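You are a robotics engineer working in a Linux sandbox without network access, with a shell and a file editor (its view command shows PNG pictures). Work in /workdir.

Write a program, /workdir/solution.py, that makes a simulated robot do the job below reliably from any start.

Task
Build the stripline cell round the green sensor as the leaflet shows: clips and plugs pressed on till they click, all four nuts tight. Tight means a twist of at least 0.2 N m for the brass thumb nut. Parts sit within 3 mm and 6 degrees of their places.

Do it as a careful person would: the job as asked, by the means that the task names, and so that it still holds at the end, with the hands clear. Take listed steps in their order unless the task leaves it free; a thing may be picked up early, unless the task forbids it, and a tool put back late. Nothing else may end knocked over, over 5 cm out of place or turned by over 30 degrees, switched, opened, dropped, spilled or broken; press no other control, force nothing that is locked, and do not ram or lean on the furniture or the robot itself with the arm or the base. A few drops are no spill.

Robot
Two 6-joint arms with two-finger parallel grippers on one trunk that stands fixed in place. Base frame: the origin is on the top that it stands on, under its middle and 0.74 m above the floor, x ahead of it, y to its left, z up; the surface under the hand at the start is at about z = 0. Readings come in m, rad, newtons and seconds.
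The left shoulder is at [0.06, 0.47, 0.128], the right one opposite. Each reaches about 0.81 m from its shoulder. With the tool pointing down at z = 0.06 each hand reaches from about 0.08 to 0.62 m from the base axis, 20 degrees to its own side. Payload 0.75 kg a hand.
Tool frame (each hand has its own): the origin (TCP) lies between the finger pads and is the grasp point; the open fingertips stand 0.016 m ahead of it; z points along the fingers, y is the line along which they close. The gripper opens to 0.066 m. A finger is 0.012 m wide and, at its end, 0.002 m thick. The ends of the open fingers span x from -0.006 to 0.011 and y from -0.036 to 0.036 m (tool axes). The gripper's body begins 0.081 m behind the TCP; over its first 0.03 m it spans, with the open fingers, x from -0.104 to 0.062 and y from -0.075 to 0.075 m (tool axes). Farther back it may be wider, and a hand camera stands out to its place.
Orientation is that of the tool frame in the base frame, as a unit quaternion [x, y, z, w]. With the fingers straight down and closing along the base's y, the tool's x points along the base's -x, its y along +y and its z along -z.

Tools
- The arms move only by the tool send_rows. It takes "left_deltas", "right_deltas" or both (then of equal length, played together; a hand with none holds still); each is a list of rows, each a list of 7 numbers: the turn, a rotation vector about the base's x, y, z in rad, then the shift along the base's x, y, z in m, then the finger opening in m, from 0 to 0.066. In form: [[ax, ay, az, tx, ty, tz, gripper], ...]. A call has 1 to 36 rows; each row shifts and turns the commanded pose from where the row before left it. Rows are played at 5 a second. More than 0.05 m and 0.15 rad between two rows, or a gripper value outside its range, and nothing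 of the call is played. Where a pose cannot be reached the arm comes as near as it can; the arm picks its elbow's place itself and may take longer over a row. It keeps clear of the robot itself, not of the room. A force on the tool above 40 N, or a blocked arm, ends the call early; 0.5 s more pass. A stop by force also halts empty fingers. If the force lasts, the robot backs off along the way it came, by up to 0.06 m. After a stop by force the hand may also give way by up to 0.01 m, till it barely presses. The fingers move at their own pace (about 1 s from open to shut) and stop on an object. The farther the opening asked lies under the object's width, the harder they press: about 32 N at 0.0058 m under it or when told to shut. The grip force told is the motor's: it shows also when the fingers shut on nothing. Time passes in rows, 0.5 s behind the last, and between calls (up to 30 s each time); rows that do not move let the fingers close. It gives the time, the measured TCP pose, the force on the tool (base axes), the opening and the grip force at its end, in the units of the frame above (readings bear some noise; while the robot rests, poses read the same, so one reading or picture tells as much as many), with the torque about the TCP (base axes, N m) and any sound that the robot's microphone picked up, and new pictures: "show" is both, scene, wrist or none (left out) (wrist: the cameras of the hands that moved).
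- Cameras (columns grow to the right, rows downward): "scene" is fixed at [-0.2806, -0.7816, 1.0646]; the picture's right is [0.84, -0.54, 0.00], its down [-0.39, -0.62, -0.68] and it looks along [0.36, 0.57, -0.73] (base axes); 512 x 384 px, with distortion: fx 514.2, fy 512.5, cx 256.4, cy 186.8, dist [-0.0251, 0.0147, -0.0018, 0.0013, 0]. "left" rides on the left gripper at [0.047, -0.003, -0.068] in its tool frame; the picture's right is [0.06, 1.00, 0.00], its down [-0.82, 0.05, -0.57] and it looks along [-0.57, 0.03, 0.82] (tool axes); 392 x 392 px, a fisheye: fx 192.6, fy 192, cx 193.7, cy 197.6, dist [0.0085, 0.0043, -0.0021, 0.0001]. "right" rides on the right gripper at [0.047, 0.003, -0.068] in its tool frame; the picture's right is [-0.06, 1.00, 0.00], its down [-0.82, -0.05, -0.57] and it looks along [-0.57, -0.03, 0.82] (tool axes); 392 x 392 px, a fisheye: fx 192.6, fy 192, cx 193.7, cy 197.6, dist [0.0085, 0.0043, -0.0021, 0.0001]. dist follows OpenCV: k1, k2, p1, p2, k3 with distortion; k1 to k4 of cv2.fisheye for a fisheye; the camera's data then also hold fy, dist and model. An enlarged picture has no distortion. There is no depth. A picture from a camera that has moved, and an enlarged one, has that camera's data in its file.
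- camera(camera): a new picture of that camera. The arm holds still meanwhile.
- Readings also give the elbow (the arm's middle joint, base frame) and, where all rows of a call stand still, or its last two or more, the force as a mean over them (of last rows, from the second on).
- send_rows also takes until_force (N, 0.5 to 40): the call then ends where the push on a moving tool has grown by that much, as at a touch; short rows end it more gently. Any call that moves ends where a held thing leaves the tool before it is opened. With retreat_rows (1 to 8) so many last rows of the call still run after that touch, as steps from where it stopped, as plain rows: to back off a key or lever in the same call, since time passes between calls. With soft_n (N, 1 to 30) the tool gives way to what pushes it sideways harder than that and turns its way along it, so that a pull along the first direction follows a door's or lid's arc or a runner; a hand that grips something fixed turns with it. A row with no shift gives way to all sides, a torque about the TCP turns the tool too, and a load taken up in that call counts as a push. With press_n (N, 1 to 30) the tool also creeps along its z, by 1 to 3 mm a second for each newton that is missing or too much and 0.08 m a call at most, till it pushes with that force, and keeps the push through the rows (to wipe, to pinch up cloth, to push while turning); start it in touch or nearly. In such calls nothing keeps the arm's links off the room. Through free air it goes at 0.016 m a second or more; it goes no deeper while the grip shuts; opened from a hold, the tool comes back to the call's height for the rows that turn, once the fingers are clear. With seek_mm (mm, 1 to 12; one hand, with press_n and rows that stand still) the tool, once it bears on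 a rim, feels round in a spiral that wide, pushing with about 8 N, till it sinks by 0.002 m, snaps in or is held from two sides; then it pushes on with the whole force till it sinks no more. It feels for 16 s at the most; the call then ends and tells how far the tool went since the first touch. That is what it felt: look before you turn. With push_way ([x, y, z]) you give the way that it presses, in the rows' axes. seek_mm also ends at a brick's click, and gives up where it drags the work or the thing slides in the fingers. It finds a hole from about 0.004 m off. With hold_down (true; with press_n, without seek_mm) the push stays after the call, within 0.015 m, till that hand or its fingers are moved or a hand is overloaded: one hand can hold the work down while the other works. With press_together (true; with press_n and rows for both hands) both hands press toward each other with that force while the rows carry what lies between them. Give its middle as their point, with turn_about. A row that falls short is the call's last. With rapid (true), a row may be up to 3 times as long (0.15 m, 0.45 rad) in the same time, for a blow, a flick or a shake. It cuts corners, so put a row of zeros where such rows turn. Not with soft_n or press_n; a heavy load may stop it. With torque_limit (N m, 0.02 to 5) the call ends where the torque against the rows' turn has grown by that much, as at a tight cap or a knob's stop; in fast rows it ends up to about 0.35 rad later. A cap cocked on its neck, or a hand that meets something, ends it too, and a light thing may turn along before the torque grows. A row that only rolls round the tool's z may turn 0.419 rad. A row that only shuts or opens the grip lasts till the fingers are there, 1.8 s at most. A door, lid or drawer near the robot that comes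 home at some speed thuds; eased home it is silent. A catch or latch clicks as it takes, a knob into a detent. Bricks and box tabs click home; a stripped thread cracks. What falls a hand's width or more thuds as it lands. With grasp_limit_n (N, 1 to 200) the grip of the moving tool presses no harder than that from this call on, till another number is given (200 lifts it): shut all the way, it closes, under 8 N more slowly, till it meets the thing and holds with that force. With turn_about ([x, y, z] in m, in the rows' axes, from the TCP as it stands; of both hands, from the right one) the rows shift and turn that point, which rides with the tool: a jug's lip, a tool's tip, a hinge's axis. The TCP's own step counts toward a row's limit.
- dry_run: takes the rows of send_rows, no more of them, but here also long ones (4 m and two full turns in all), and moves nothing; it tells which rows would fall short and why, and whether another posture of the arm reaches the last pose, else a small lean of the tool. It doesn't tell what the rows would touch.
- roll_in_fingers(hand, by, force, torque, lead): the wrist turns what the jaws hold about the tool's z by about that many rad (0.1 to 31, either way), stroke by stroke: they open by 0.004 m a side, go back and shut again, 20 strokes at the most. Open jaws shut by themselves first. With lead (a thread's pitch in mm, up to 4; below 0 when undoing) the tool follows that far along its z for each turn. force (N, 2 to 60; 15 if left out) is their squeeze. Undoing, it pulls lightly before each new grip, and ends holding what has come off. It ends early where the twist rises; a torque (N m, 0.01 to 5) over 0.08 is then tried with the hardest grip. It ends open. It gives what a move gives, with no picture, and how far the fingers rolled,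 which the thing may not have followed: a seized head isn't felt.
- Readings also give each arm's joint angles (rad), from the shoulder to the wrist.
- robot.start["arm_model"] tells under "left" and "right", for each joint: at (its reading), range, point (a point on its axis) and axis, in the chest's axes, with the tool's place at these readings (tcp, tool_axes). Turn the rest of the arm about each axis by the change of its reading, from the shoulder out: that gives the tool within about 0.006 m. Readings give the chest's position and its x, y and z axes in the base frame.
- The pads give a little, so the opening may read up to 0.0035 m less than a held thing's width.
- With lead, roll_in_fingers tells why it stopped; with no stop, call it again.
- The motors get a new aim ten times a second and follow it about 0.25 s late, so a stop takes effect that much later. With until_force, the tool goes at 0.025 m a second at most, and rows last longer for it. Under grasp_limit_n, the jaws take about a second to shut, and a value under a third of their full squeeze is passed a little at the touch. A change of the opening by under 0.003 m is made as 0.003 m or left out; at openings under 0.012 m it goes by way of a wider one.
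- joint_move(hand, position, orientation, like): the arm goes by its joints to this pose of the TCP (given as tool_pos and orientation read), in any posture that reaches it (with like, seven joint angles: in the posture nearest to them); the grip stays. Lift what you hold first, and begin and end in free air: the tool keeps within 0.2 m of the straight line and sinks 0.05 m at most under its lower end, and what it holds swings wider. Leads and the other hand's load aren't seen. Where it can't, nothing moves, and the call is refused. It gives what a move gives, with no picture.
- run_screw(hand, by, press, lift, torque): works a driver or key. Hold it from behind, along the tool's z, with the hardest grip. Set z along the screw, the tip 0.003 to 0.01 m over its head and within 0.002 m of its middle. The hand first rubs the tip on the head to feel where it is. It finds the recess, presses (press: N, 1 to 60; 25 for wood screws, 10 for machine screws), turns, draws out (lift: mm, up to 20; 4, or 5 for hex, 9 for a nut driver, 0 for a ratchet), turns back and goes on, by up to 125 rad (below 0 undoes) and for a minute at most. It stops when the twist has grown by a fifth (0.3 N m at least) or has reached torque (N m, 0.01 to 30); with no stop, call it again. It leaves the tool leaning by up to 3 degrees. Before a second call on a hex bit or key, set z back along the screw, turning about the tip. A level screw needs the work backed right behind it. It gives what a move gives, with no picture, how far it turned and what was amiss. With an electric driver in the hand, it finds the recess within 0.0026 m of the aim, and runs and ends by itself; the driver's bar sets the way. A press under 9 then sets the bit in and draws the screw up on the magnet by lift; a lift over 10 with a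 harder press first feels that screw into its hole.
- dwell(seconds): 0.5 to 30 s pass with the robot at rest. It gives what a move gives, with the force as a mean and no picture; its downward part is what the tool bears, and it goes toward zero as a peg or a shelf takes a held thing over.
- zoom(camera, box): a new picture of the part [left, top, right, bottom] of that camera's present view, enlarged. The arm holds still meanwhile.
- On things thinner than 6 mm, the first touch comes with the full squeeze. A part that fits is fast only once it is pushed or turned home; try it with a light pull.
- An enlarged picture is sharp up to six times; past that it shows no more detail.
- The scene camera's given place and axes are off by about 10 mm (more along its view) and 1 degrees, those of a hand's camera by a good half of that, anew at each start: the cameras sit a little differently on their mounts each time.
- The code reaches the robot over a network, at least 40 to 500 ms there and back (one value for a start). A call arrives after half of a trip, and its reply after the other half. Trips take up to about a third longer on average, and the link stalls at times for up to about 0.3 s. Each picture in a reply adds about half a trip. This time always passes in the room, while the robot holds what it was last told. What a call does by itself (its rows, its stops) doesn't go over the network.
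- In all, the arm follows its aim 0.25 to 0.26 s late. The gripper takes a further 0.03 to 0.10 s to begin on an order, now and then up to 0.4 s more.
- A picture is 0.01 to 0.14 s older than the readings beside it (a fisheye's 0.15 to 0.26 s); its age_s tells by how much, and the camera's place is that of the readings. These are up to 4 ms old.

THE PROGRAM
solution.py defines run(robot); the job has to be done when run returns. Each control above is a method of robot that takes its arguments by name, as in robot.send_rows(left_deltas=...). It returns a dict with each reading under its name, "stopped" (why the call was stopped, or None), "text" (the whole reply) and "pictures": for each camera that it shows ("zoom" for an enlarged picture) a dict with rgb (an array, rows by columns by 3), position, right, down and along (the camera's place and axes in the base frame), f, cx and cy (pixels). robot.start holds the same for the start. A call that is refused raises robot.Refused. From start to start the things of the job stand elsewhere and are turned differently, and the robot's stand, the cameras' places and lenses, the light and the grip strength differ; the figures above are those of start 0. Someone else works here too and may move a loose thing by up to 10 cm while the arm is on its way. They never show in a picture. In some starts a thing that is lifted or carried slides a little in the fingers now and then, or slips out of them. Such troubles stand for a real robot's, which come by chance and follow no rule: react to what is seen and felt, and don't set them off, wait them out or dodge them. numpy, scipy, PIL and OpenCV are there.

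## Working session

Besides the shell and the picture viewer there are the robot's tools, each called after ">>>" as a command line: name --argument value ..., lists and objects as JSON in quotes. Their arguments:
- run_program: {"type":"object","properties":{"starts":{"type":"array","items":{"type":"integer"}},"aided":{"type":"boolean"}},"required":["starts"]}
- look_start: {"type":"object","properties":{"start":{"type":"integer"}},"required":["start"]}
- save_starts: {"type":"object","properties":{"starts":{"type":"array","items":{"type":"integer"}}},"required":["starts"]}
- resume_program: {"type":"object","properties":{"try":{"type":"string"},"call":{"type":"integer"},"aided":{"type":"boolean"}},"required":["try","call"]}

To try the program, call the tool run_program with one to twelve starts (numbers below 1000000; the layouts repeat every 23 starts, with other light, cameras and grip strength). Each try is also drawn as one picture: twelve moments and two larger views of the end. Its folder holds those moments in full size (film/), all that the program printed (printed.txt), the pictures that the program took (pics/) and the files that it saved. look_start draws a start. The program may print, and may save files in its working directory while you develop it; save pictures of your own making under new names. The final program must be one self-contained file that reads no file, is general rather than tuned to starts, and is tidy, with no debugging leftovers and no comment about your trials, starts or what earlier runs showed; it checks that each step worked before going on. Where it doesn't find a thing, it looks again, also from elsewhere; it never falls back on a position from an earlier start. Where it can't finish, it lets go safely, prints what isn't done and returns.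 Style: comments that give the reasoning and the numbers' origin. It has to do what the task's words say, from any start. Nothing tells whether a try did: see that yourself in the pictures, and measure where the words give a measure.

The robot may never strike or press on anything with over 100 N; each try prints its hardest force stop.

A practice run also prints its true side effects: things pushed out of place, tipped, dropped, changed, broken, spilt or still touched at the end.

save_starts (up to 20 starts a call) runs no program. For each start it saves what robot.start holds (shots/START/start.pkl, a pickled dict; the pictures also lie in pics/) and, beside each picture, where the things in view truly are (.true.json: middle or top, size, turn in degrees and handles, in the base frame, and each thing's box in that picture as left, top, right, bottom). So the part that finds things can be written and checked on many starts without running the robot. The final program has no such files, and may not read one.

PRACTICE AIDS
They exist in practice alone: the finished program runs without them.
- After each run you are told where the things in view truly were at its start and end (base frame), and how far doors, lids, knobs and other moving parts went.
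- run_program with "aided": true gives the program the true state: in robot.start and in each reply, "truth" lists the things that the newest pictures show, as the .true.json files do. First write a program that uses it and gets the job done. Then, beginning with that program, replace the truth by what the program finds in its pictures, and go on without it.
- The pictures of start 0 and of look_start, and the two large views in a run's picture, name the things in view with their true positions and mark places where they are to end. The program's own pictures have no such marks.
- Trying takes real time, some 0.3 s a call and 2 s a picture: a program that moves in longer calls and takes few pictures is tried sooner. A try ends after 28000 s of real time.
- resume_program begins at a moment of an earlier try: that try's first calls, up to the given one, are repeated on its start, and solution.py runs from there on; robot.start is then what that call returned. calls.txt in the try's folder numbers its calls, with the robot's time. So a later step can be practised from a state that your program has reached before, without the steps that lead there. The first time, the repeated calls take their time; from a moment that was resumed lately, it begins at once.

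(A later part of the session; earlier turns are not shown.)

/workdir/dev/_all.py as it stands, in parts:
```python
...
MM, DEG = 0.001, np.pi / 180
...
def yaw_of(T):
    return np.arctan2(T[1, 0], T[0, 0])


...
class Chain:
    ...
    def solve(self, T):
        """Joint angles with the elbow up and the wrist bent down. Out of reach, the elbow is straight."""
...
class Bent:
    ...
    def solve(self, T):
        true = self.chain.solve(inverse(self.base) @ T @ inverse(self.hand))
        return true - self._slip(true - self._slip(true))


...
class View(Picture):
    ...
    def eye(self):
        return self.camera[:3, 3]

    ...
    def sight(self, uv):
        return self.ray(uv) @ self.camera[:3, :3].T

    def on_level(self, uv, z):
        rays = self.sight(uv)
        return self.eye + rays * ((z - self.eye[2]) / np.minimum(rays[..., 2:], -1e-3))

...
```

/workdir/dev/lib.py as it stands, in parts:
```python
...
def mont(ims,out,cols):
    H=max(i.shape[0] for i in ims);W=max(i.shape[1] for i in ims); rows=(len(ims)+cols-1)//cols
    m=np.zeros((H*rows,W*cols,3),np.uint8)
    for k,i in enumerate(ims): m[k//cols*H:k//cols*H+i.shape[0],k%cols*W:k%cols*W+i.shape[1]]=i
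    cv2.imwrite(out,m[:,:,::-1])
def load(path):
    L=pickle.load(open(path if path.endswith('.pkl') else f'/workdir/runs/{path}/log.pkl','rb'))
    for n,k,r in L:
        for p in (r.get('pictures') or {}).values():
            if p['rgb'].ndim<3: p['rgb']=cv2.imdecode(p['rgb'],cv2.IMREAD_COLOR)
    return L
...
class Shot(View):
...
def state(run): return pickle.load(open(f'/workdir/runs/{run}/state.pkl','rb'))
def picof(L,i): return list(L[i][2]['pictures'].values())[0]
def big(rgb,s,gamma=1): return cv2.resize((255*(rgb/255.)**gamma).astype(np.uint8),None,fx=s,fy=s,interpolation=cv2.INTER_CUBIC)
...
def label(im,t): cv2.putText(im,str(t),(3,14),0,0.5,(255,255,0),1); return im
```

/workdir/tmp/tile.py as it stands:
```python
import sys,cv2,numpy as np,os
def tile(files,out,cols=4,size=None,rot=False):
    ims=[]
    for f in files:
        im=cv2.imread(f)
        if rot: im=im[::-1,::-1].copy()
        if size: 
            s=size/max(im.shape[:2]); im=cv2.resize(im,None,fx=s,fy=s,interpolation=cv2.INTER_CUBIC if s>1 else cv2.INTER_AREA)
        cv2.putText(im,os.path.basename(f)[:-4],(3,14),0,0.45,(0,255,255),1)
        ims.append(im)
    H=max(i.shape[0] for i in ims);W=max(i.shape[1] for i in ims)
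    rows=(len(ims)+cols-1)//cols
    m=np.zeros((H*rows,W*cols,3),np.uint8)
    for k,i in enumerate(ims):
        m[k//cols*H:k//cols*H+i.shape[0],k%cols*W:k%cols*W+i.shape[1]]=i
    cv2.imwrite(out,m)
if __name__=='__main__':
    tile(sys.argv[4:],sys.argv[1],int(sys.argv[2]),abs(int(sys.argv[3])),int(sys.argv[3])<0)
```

```bash
cd /workdir && for f in mk head x0 x3 x4 lib dimfit; do echo "--- $f"; cat dev/$f.py; done; ls runs/011_start13 runs/011_start13/pics | head -60
```

```text
--- mk
import glob,sys
src=''.join(open(f).read() for f in sorted(glob.glob('/workdir/src/*.py')))
if len(sys.argv)>1:
    src+=open('/workdir/dev/head.py').read()+''.join(open(f'/workdir/dev/{n}.py').read() for n in sys.argv[1:])
open('/workdir/solution.py','w').write(src); compile(src,'s','exec'); print(len(src.splitlines()),'lines')
--- head

# ---- dev harness
import pickle, time, sys, traceback, os
np.set_printoptions(precision=4,suppress=True,linewidth=170)
LOG=[]
def _pack(r):
    r=dict(r)
    if r.get('pictures'):
        r['pictures']={c:{**p,'rgb':cv2.imencode('.png',p['rgb'],[cv2.IMWRITE_PNG_COMPRESSION,1])[1]} for c,p in r['pictures'].items()}
    return r
class Rec:
    def __init__(s,robot):
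        s.r=robot; s.start=robot.start; s.Refused=robot.Refused; LOG.append(('start',{},_pack(robot.start)))
    def __getattr__(s,n):
        def f(**k):
            t=time.time()
            try: r=getattr(s.r,n)(**k)
            except s.Refused as e:
                LOG.append((n,k,{'refused':str(e)})); raise
            r['wall']=time.time()-t; LOG.append((n,k,_pack(r))); return r
        return f
def save_log(): pickle.dump(LOG,open('log.pkl','wb'))
--- x0
def hop(a,T,rest=1):
    q=a.solve(T)
    if a.chain.room(q)<-0.1: print('unreachable',a.side,T[:3,3],q); return False
    a.follow(a.joint_path([a.q,q]),rest=rest); return True
def park(a): hop(a,frame(pointing(0),[0.38,a.sign*0.44,0.24]))
def basic(robot):
    R=Rec(robot); arms=[Arm(R,h) for h in('left','right')]
    plate=Body('plate',plate_solids(),flat(0.27,0)); cal=Calibration(arms,plate)
    park(arms[1])
    for a in arms:
        s=a.sign
        for i,(x,y,d,yaw,lean) in enumerate([(0,0.03,0.27,0,(0,0,0)),(0,0.02,0.22,-50,(-20,0,0)),(0,0.03,0.22,60,(-10,15,0)),(0,0.05,0.23,0,(-10,-25,0)),(0,0.05,0.22,-110,(0,0,0))]):
            T=a.gaze(apply(plate.pose,[x,s*y,0]),d,pointing(s*yaw*DEG,np.array(lean)*[s,1,s]*DEG))
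            if not hop(a,T): continue
            v=a.look(); f=sight_plate(v,plate,(0.02,0.1))
            if f is None: print('no plate',a.side,i); continue
            g=gap(f[0],v.camera); cal.add(a,v.q,f[0],f[1]); cal.solve(True)
        park(a)
    return R,arms,plate,cal
def keep(arms,plate,extra=None):
    pickle.dump(dict(errors={a.side:a.bent.errors for a in arms},mount={a.side:a.mount for a in arms},plate=plate.pose,extra=extra),open('state.pkl','wb')); save_log()
--- x3
def run(robot):
    R,arms,plate,cal=basic(robot); shots=[]
    try:
        for a in arms:
            s=a.sign
            for p,lean in(((0.42,0.22,0.24),-15),((0.30,0.22,0.24),0),((0.15,0.19,0.22),20)):
                hop(a,frame(pointing(0,Y*lean*DEG),np.array(p)*[1,s,1])); v=a.look(); shots.append((a.side,len(LOG)-1,v.camera,v.tool,v.width))
            hop(a,frame(pointing(0),[0.36,0.3*s,0.22])); park(a)
        print([r['stopped'] for n,k,r in LOG if r.get('stopped')])
    finally: keep(arms,plate,shots)
--- x4
def run(robot):
    R,arms,plate,cal=basic(robot); L,Rt=arms; shots=[]
    def snap(a,tag,pts,r):
        v=a.look(); shots.append((tag,len(LOG)-1,v.camera,pts,r))
        z=a.zoom(v,np.array(pts)+r*np.r_[np.eye(3),-np.eye(3)]); shots.append((tag,len(LOG)-1,z.camera,pts,r))
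    try:
        for a,tag,p,r,views in((L,'clip',[0.254,0.31,0.008],0.016,((0,5),(23,45),(203,40),(113,40),(-67,40))),(L,'clip2',[0.06,0.061,0.008],0.016,((180,30),(200,45),(-110,40),(-150,35))),
                               (Rt,'easel',[0.6,-0.05,0.1],0.25,((0,50),(40,55),(-10,70)))):
            for yaw,lean in views:
                T=a.gaze(np.array(p),0.45 if r>0.1 else 0.25,pointing(yaw*DEG,-lean*DEG*about(Z,yaw*DEG)@Y)); q=a.solve(T)
                if a.chain.room(q)<0 or (a is L and q[1]<-0.3) or norm(T[:2,3])<0.12 or T[2,3]<0.115: print('skip',tag,yaw,q[1].round(2),T[:3,3]); continue
                hop(a,frame(pointing(0),[0.38,a.sign*0.2,0.22])); hop(a,T,rest=2); snap(a,tag,p,r)
            hop(a,frame(pointing(0),[0.38,a.sign*0.2,0.22])); park(a)
        print([r['stopped'] for n,k,r in LOG if r.get('stopped')])
    finally: keep(arms,plate,shots)
--- lib
import glob,pickle,sys,os
_src=''.join(open(f).read() for f in sorted(glob.glob('/workdir/src/*.py')))
open('/workdir/dev/_all.py','w').write(_src)
from _all import *
np.set_printoptions(precision=4,suppress=True,linewidth=170)
def views(path):
    L=pickle.load(open(path,'rb')); out=[]; last=None
    for n,k,r in L:
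        if 'left_tool_pos' in r: last=r
        if n in('camera','zoom'):
            for c,p in r['pictures'].items(): out.append((k['camera'],n,p,last))
    return out
def draw(pic,tr,trust=None,s=3,im=None):
    if im is None: im=cv2.resize(pic.rgb,None,fx=s,fy=s,interpolation=cv2.INTER_CUBIC)
    for i,uv in enumerate(tr.uv):
        c=(255,255,0) if trust is None else ((0,255,0) if trust[i]>0.5 else (255,0,0))
        cv2.circle(im,tuple(np.round(((uv+0.5)*s-0.5)*16).astype(int)),16,c,-1,cv2.LINE_AA,4)
    return im
def mont(ims,out,cols):
    H=max(i.shape[0] for i in ims);W=max(i.shape[1] for i in ims); rows=(len(ims)+cols-1)//cols
    m=np.zeros((H*rows,W*cols,3),np.uint8)
    for k,i in enumerate(ims): m[k//cols*H:k//cols*H+i.shape[0],k%cols*W:k%cols*W+i.shape[1]]=i
    cv2.imwrite(out,m[:,:,::-1])
def load(path):
    L=pickle.load(open(path if path.endswith('.pkl') else f'/workdir/runs/{path}/log.pkl','rb'))
    for n,k,r in L:
        for p in (r.get('pictures') or {}).values():
            if p['rgb'].ndim<3: p['rgb']=cv2.imdecode(p['rgb'],cv2.IMREAD_COLOR)
    return L
class Fake:
    def __init__(s,start): s.start=start
class Shot(View):
    def __init__(s,data,camera,tool=None,width=None):
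        Picture.__init__(s,data); s.camera=camera; s.tool=tool; s.width=width; s.hidden=np.zeros(s.rgb.shape[:2],bool)
def state(run): return pickle.load(open(f'/workdir/runs/{run}/state.pkl','rb'))
def picof(L,i): return list(L[i][2]['pictures'].values())[0]
def big(rgb,s,gamma=1): return cv2.resize((255*(rgb/255.)**gamma).astype(np.uint8),None,fx=s,fy=s,interpolation=cv2.INTER_CUBIC)
def dots(im,uv,s,c=(255,255,0),r=1):
    for u in uv:
        if np.all(np.abs(u)<5000): cv2.circle(im,tuple(np.round(((u+0.5)*s-0.5)*16).astype(int)),int(16*r),c,-1,cv2.LINE_AA,4)
    return im
def seg(im,uv,s,c=(255,255,0)):
    cv2.polylines(im,[np.round(((np.clip(uv,-3000,3000)+0.5)*s-0.5)*16).astype(np.int32)],False,c,1,cv2.LINE_AA,4)
def label(im,t): cv2.putText(im,str(t),(3,14),0,0.5,(255,255,0),1); return im
--- dimfit
from lib import *
import _all
from scipy.spatial import cKDTree
def refine(build,D,keys,pose,vs,sched,camsig=(0.0007,0.002),posig=(0.003,0.1),others=(),shared=None):
    """vs: list of Shots; returns D, pose"""
    n=len(keys); cam0=[v.camera for v in vs]
    for sp in sched:
        B=Body('b',build(D),pose); Js=[];trs=[]; N=n+6+6*len(vs)
        for k,v in enumerate(vs):
            sc=v.f[0]/1200; tr=Trace(v,v.camera,[B],others,2*sp*max(sc,0.3)+2,pitch=5); eye=v.eye
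            cache=[]; orig=_all.spaced
            def rec(l,s,least=2): r=orig(l,s,least); cache.append(r); return r
            step=5*max(norm(B.at-eye),0.06)/v.f[0]
            _all.spaced=rec; p0=B.edges(eye,step)[0]; idx=cKDTree(p0).query(tr.p)[1]; J=np.zeros((tr.count,N))
            for j,key in enumerate(keys):
                it=iter(cache); _all.spaced=lambda l,s,least=2: next(it)
                D2=dict(D); D2[key]+=1e-7
                try: J[:,j]=np.einsum('ij,ij->i',(Body('p',build(D2),pose).edges(eye,step)[0]-p0)[idx]/1e-7,tr.slope)
                except Exception as e: pass
            _all.spaced=orig
            J[:,n:n+6]=tr.jacobian(B.at); J[:,n+6+6*k:n+12+6*k]=-tr.jacobian(eye); Js.append(J); trs.append(tr)
        prior=certainty([0.001]*n,[posig[0]]*3,[posig[1]]*3,([camsig[0]]*3+[camsig[1]]*3)*len(vs))
        off=np.r_[np.zeros(n+6),np.concatenate([gap(v.camera,c) for v,c in zip(vs,cam0)])]
        st,info,trusts=solve_edges(trs,Js,prior,off,sp*np.array([1,.8,.6,.5]))
        for j,key in enumerate(keys): D[key]+=st[j]
        pose=nudged(pose,st[n:n+6])
        for k,v in enumerate(vs): v.camera=nudged(v.camera,st[n+6+6*k:n+12+6*k])
    print({k:round(D[k]*1000,2) for k in keys},pose[:3,3].round(4),pose[:3,2].round(3),[round(t.mean(),2) for t in trusts])
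    return pose,[draw(v,tr,t,1) for v,tr,t in zip(vs,trs,trusts)]
def mm(**k): return {a:b*MM for a,b in k.items()}
def shots(run,tags,kinds=('zoom',)):
    L=load(run); S=state(run)
    return [Shot(picof(L,e[1]),e[2]) for e in S['extra'] if e[0] in tags and L[e[1]][0] in kinds]
def seek(build,D,poses,vs):
    best=None
    for p in poses:
        B=Body('b',build(D),p); sc=0
        for it in(12,8):
            trs=[Trace(v,v.camera,[B],[],2*it,pitch=8) for v in vs]
            st,_,tru=solve_edges(trs,[t.jacobian(B.at) for t in trs],certainty([0.004]*3,[0.1]*3),np.zeros(6),it*np.array([1,.7,.5,.4])); B.pose=nudged(B.pose,st)
        sc=np.concatenate(tru).mean()
        if best is None or sc>best[0]: best=(sc,B.pose)
    return best[1]
if __name__=='__main__':
    ims=[]; sch=[10,8,6,4,4,3,2,2]; R='009_start5'; off=np.array([0.002,-0.001,0])
    def disc(r,z,x=0,y=0): return Round('black',r,z,z,x,y)
    def around(p,tilt=0,back=0,n=1): return [frame(about(Z,a)@about(Y,tilt),p+np.array([dx,dy,0]))@flat(0,0,-back) for a in np.arange(n)*2*np.pi/n for dx in(-.004,0,.004) for dy in(-.004,0,.004)]
    def go(b,D,keys,tags,poses,k=2):
        vs=shots(R,tags); p=seek(b,D,poses,vs); p,i=refine(b,D,keys,p,vs,sch); ims.extend(i[:k]); return p
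    nut=lambda D:[Round('brass',D['cr'],0,D['ch']),Round('brass',D['r'],D['ch'],D['h']),disc(D['b'],D['h']+1e-4),disc(D['b'],-1e-4)]
    D=mm(cr=7,ch=5,r=12.7,h=17,b=3.3); go(nut,D,list(D),['nutlying'],around(np.array([0.247,-0.336,0.0125]),np.pi/2,0.0085,12),3)
    go(nut,D,['r','b'],['nut'],around(np.array([0.146,-0.16,0])),1)
    plug=lambda D:[Round('steel',D['pr'],-D['p'],0),Round('steel',D['cr'],0,D['ch']),Round('blue',D['r'],D['ch'],D['h'])]
    D=mm(pr=3.2,p=7,cr=9.5,ch=10,r=9,h=42); go(plug,D,list(D),['blue'],around(np.array([0.099,-0.3,0.009]),np.pi/2,0.0175,16))
    tube=lambda c:(lambda D:[Round(c,D['r'],0,D['h']),disc(D['b'],D['h']+1e-4)])
    D=mm(r=10,h=34,b=3.3); go(tube('white'),D,['r','b'],['ins'],around(np.array([0.079,0.278,0])),3)
    D=mm(r=9,h=72,b=3.5); go(tube('plate'),D,['r','b'],['pillar'],around(np.array([0.303,0.192,0.008])))
    def strip(D):
        o=[(D['L'],-D['e']),(D['L'],D['e']),(D['s'],D['w']),(-D['s'],D['w']),(-D['L'],D['e']),(-D['L'],-D['e']),(-D['s'],-D['w']),(D['s'],-D['w'])]
        return [Slab('copper',o,0,0.002),disc(D['b'],0.0021,0.09),disc(D['b'],0.0021,-0.09)]
    D=mm(L=100,e=11,s=55,w=24,b=3.5); go(strip,D,list(D),['strip','stripend'],[flat(0.466+dx,0.073+dy,0.012,np.pi/2) for dx in(-.004,0,.004) for dy in(-.004,0,.004)],3)
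    roof=lambda D:[box('plate',-D['w'],D['w'],-D['L'],D['L'],0,D['t']),box('black',-D['hw'],D['hw'],-D['hl'],D['hl'],D['t'],D['h'])]+[disc(D['b'],D['t']+1e-4,s*D['x'],u*D['y']) for s in(1,-1) for u in(1,-1)]
    D=mm(w=70,L=100,t=3,hw=8,hl=20,h=27,b=4,x=56,y=52); go(roof,D,list(D),['roof','handle'],[flat(0.468+dx,-0.189+dy,0.01,-3*DEG)@frame(about(X,t)) for dx in(-.004,.004) for dy in(-.004,.004) for t in(-.07,.07)],4)
    mont(ims,'../tmp/a.png',6)
runs/011_start13:
calls.txt
film
film.png
log.pkl
pics
printed.txt
solution.py
state.pkl

runs/011_start13/pics:
000_left.json
000_left.png
000_right.json
000_right.png
000_scene.json
000_scene.png
003_left.json
003_left.png
006_left.json
006_left.png
008_left.json
008_left.png
011_left.json
011_left.png
014_left.json
014_left.png
018_right.json
018_right.png
020_right.json
020_right.png
023_right.json
023_right.png
025_right.json
025_right.png
028_right.json
028_right.png
033_left.json
033_left.png
034_zoom.json
034_zoom.png
039_left.json
039_left.png
040_zoom.json
040_zoom.png
045_left.json
045_left.png
046_zoom.json
046_zoom.png
053_left.json
053_left.png
054_zoom.json
054_zoom.png
059_left.json
059_left.png
060_zoom.json
060_zoom.png
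065_left.json
065_left.png
066_zoom.json
```

View /workdir/start0/pics/000_scene.png

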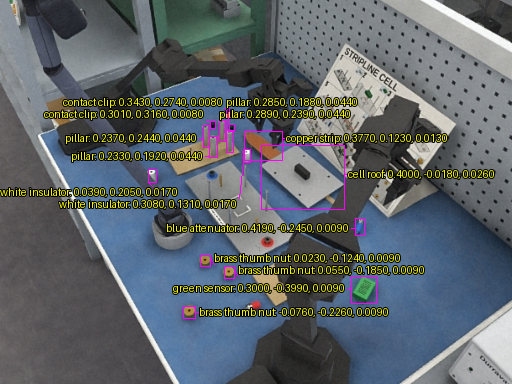

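```bash
cd /workdir && cat runs/011_start13/printed.txt | head -20; ls runs/011_start13/pics | grep png | tr '\n' ' '; cd dev; python -c "
from lib import *
L=load('011_start13'); S=state('011_start13')
ims=[];ims2=[]
for e in S['extra']:
    p=picof(L,e[1]); 
    if e[0]!='easel' and L[e[1]][0]=='zoom': ims.append(label(big(p['rgb'],380/p['rgb'].shape[0],0.55),e[0]))
    if e[0]=='easel' and L[e[1]][0]=='camera': ims2.append(big(p['rgb'],1.6))
mont(ims,'../tmp/a.png',4); mont(ims2,'../tmp/b.png',3)
"
```

```text
skip clip 0 -0.42 [0.2443 0.3101 0.1889]
skip clip -67 -0.8 [0.2104 0.4128 0.1506]
skip clip2 -110 -0.45 [0.0983 0.1659 0.1506]
[]
000_left.png 000_right.png 000_scene.png 003_left.png 006_left.png 008_left.png 011_left.png 014_left.png 018_right.png 020_right.png 023_right.png 025_right.png 028_right.png 033_left.png 034_zoom.png 039_left.png 040_zoom.png 045_left.png 046_zoom.png 053_left.png 054_zoom.png 059_left.png 060_zoom.png 065_left.png 066_zoom.png 073_right.png 074_zoom.png 077_right.png 078_zoom.png 082_right.png 083_zoom.png 
```

View /workdir/tmp/a.png

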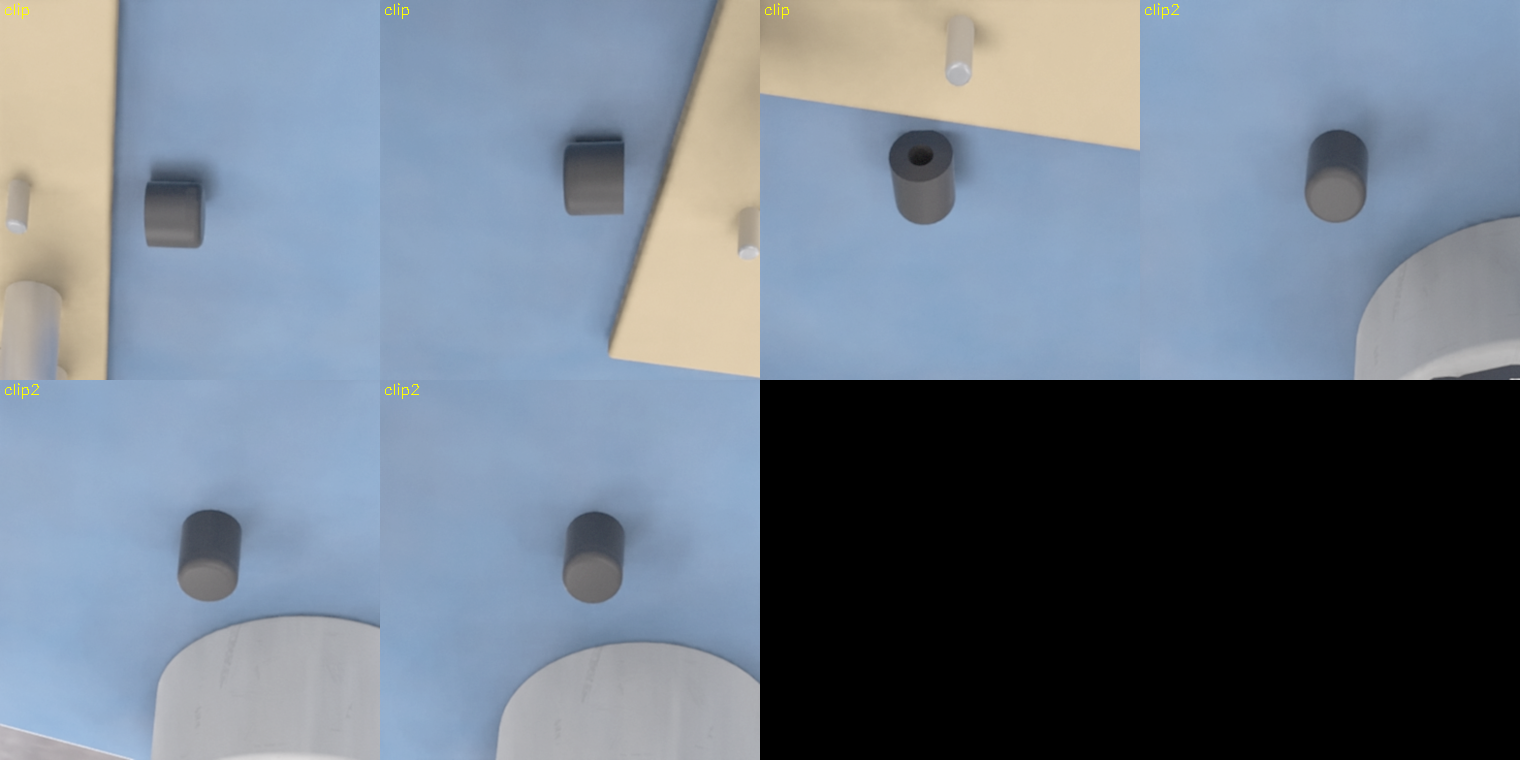

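View /workdir/tmp/b.png

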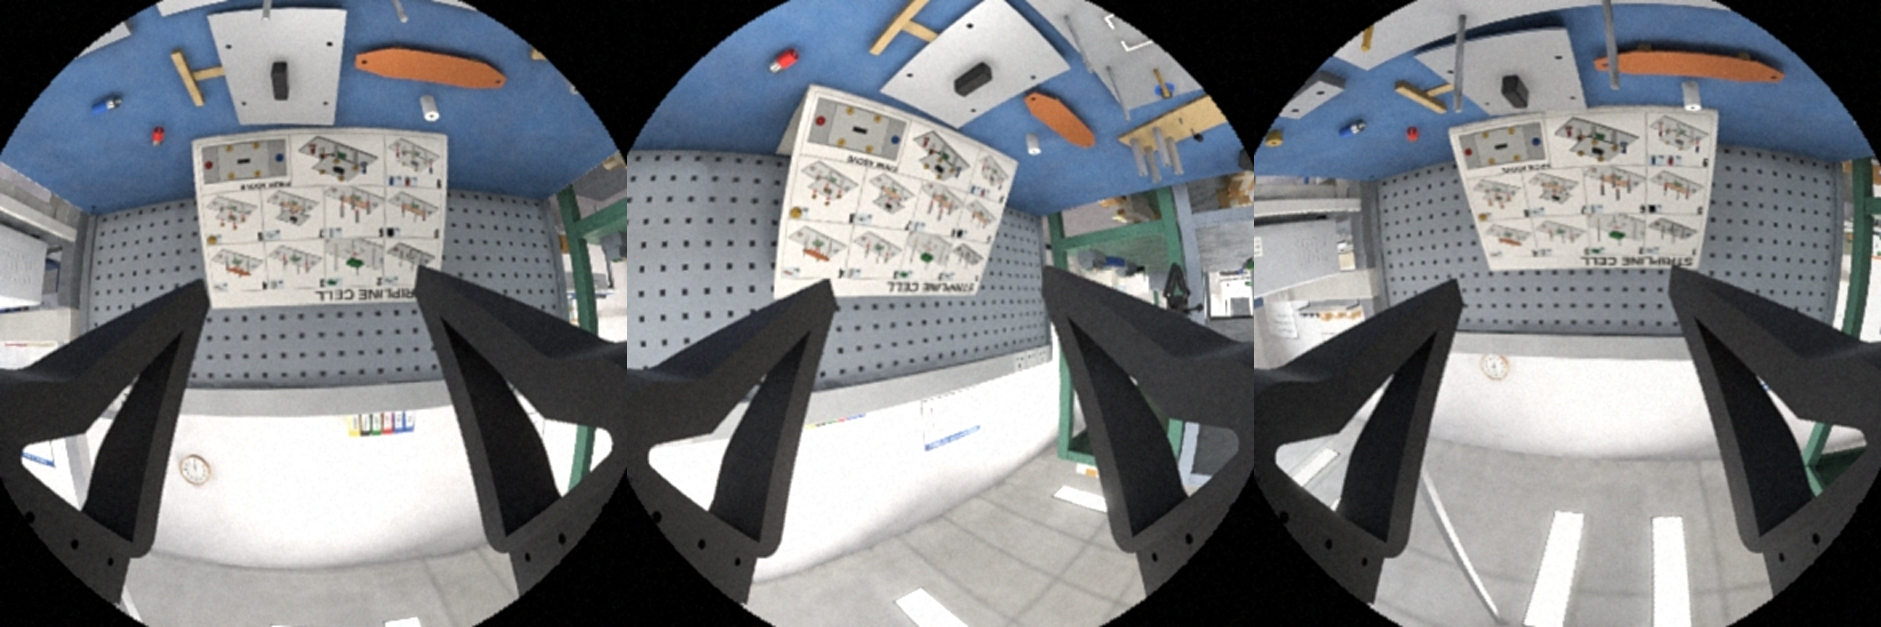

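```bash
cd /workdir/dev; python -c "
from lib import *
L=load('011_start13'); S=state('011_start13')
V=[Shot(picof(L,e[1]),e[2]) for e in S['extra'] if e[0]=='easel' and L[e[1]][0]=='camera']
def tri(px):
    A=np.zeros((3,3));b=np.zeros(3)
    for k,(u,v) in px.items():
        r=V[k].sight(np.array([u-627*k,v])/1.6); M=np.eye(3)-np.outer(r,r); A+=M; b+=M@V[k].eye
    return np.linalg.solve(A,b)
print(S['plate'][:3,3],yaw_of(S['plate'])/DEG)
print('front right',tri({0:(192,136),1:(812,87),2:(1449,115)}))
print('front left',tri({0:(446,135),1:(1017,161),2:(1717,110)}))
print('top right',tri({0:(212,306),1:(776,294),2:(1490,270)}))
print('top left',tri({1:(980,292),2:(1699,265)}))
print(V[1].on_level(np.array([778-627,141])/1.6,0), V[0].on_level(np.array([[100,212],[540,195]])/1.6,0))
print([v.eye for v in V])
"; cat ../shots/13/pics/000_scene.true.json | head -c 1500; ls ../shots/13/pics
```

```text
[ 0.2927 -0.0229  0.    ] -0.38788581762076824
front right [ 0.6146 -0.2393 -0.0179]
front left [ 0.6159  0.1787 -0.0009]
top right [ 0.7454 -0.24    0.2575]
top left [0.7505 0.1755 0.254 ]
[ 0.7585 -0.2478  0.    ] [[ 0.7885 -0.5732  0.    ]
 [ 0.7875  0.5185  0.    ]]
[array([ 0.2153, -0.0462,  0.329 ]), array([ 0.2912, -0.3102,  0.3024]), array([0.1649, 0.0285, 0.1838])]
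{"time_s": 0.0, "things": [{"name": "pillar", "centre": [0.363, 0.301, 0.044], "size": [0.018, 0.017, 0.072], "yaw": -162.0, "tilt": 0, "foot_top_z": [0.008, 0.08], "box": [144, 287, 160, 309]}, {"name": "pillar", "centre": [0.378, 0.251, 0.044], "size": [0.018, 0.017, 0.072], "yaw": -162.0, "tilt": 0, "foot_top_z": [0.008, 0.08], "box": [152, 264, 166, 286]}, {"name": "pillar", "centre": [0.313, 0.285, 0.044], "size": [0.018, 0.017, 0.072], "yaw": -162.0, "tilt": 0, "foot_top_z": [0.008, 0.08], "box": [169, 290, 184, 311]}, {"name": "pillar", "centre": [0.329, 0.236, 0.044], "size": [0.018, 0.017, 0.072], "yaw": -162.0, "tilt": 0, "foot_top_z": [0.008, 0.08], "box": [176, 266, 188, 289]}, {"name": "white insulator", "centre": [0.531, 0.127, 0.017], "size": [0.02, 0.019, 0.034], "yaw": 76.0, "tilt": 0, "foot_top_z": [0.0, 0.034], "box": [130, 208, 141, 223]}, {"name": "white insulator", "centre": [0.068, 0.224, 0.017], "size": [0.02, 0.019, 0.034], "yaw": 32.0, "tilt": 0, "foot_top_z": [0.0, 0.034], "box": [291, 317, 302, 333]}, {"name": "green sensor", "centre": [0.072, -0.327, 0.009], "size": [0.056, 0.036, 0.018], "yaw": -89.0, "tilt": 0, "foot_top_z": [0.0, 0.018], "box": [352, 141, 369, 162]}, {"name": "copper strip", "centre": [0.457, 0.115, 0.013], "size": [0.2, 0.048, 0.002], "yaw": -90.0, "tilt": 0, "foot_top_z": [0.012, 0.014], "box": [137, 193, 188, 258]}, {"name": "cell roof", "centre": [0.478, -0.075, 0.023], "size": [0.2, 0.14, 0.027], "yaw": 178.0, "tilt": 5, "000_left.json
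000_left.png
000_left.true.json
000_right.json
000_right.png
000_right.true.json
000_scene.json
000_scene.png
000_scene.true.json
```

```bash
cd /workdir
python -c "
import json,glob
for s in range(20):
    T={}
    for f in glob.glob(f'shots/{s}/pics/*.true.json'):
        for t in json.load(open(f))['things']: T[(t['name'],tuple(t['centre']))]=t
    base={'pillar':8,'copper strip':12}
    o=[]
    for (n,c),t in T.items():
        z=round(t['foot_top_z'][0]*1000)
        if t['tilt']>0 or z!=base.get(n,0): o.append(f\"{n.split()[-1][:5]}({c[0]:.2f},{c[1]:.2f}) t{t['tilt']} z{z}\")
    print(s,len(T),'; '.join(o))
"; cat shots/0/pics/000_scene.true.json | tail -c 600
```

```text
0 16 roof(0.40,-0.02) t2 z9; atten(0.42,-0.24) t92 z-1
1 16 roof(0.47,-0.12) t0 z12; nut(0.23,-0.23) t0 z8; atten(0.25,-0.28) t0 z8
2 16 roof(0.50,-0.12) t0 z12; atten(0.16,-0.31) t92 z-1
3 16 roof(0.47,-0.11) t0 z12; nut(0.25,-0.25) t0 z8; atten(0.07,-0.23) t92 z-1
4 16 roof(0.46,-0.11) t0 z12; nut(0.15,-0.23) t0 z8; atten(0.08,-0.03) t92 z-1
5 16 roof(0.47,-0.19) t4 z4; nut(0.18,-0.26) t90 z-5; nut(0.25,-0.34) t90 z-4; atten(0.10,-0.30) t92 z-1
6 16 roof(0.50,0.16) t9 z0; nut(0.18,-0.27) t90 z-4; atten(0.12,-0.04) t92 z-1
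7 16 roof(0.49,-0.12) t0 z12; atten(0.12,-0.30) t92 z-2
8 16 roof(0.47,-0.12) t0 z12; atten(0.10,-0.09) t92 z-1
9 16 roof(0.50,-0.12) t0 z12; atten(0.12,-0.11) t92 z-1
10 16 roof(0.49,-0.04) t1 z12; nut(0.13,-0.17) t0 z8; atten(0.52,-0.19) t92 z-1
11 16 roof(0.46,-0.11) t0 z12; nut(0.20,-0.34) t90 z-4; clip(0.23,0.20) t0 z8; atten(0.05,-0.31) t92 z-1
12 16 roof(0.48,-0.11) t0 z12; atten(0.14,-0.08) t92 z-1
13 16 roof(0.48,-0.07) t5 z4; clip(0.25,0.31) t88 z-2; atten(0.47,-0.32) t92 z-1
14 16 roof(0.48,-0.14) t0 z12; clip(0.18,0.20) t0 z8; atten(0.21,-0.37) t92 z-1
15 16 roof(0.36,-0.16) t0 z12; clip(0.17,0.26) t0 z8; atten(0.07,-0.31) t92 z-1
16 16 roof(0.38,-0.02) t2 z9; atten(0.37,-0.23) t92 z-1
17 16 roof(0.47,-0.03) t2 z8; atten(0.42,-0.23) t92 z-1
18 16 roof(0.41,-0.12) t0 z12; atten(0.01,-0.17) t92 z-1
19 16 roof(0.49,-0.11) t0 z12; nut(0.28,-0.34) t0 z8; atten(0.43,-0.26) t92 z-1
[0.026, 0.025, 0.017], "yaw": -67.0, "tilt": 0, "foot_top_z": [0.0, 0.017]}, {"name": "contact clip", "centre": [0.343, 0.274, 0.008], "size": [0.016, 0.016, 0.015], "yaw": 41.0, "tilt": 0, "foot_top_z": [0.0, 0.015], "box": [229, 124, 234, 131]}, {"name": "contact clip", "centre": [0.301, 0.316, 0.008], "size": [0.016, 0.016, 0.015], "yaw": 143.0, "tilt": 0, "foot_top_z": [0.0, 0.015], "box": [210, 121, 215, 128]}, {"name": "blue attenuator", "centre": [0.419, -0.245, 0.009], "size": [0.019, 0.019, 0.049], "yaw": -146.0, "tilt": 92, "foot_top_z": [-0.001, 0.02], "box": [355, 218, 364, 235]}]}
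```

```bash
cd /workdir; python tmp/tile.py tmp/a.png 4 512 $(for s in 0 1 3 4 5 6 10 11 14 16 17 19; do echo shots/$s/pics/000_scene.png; done)
```

```text
(no output)
```

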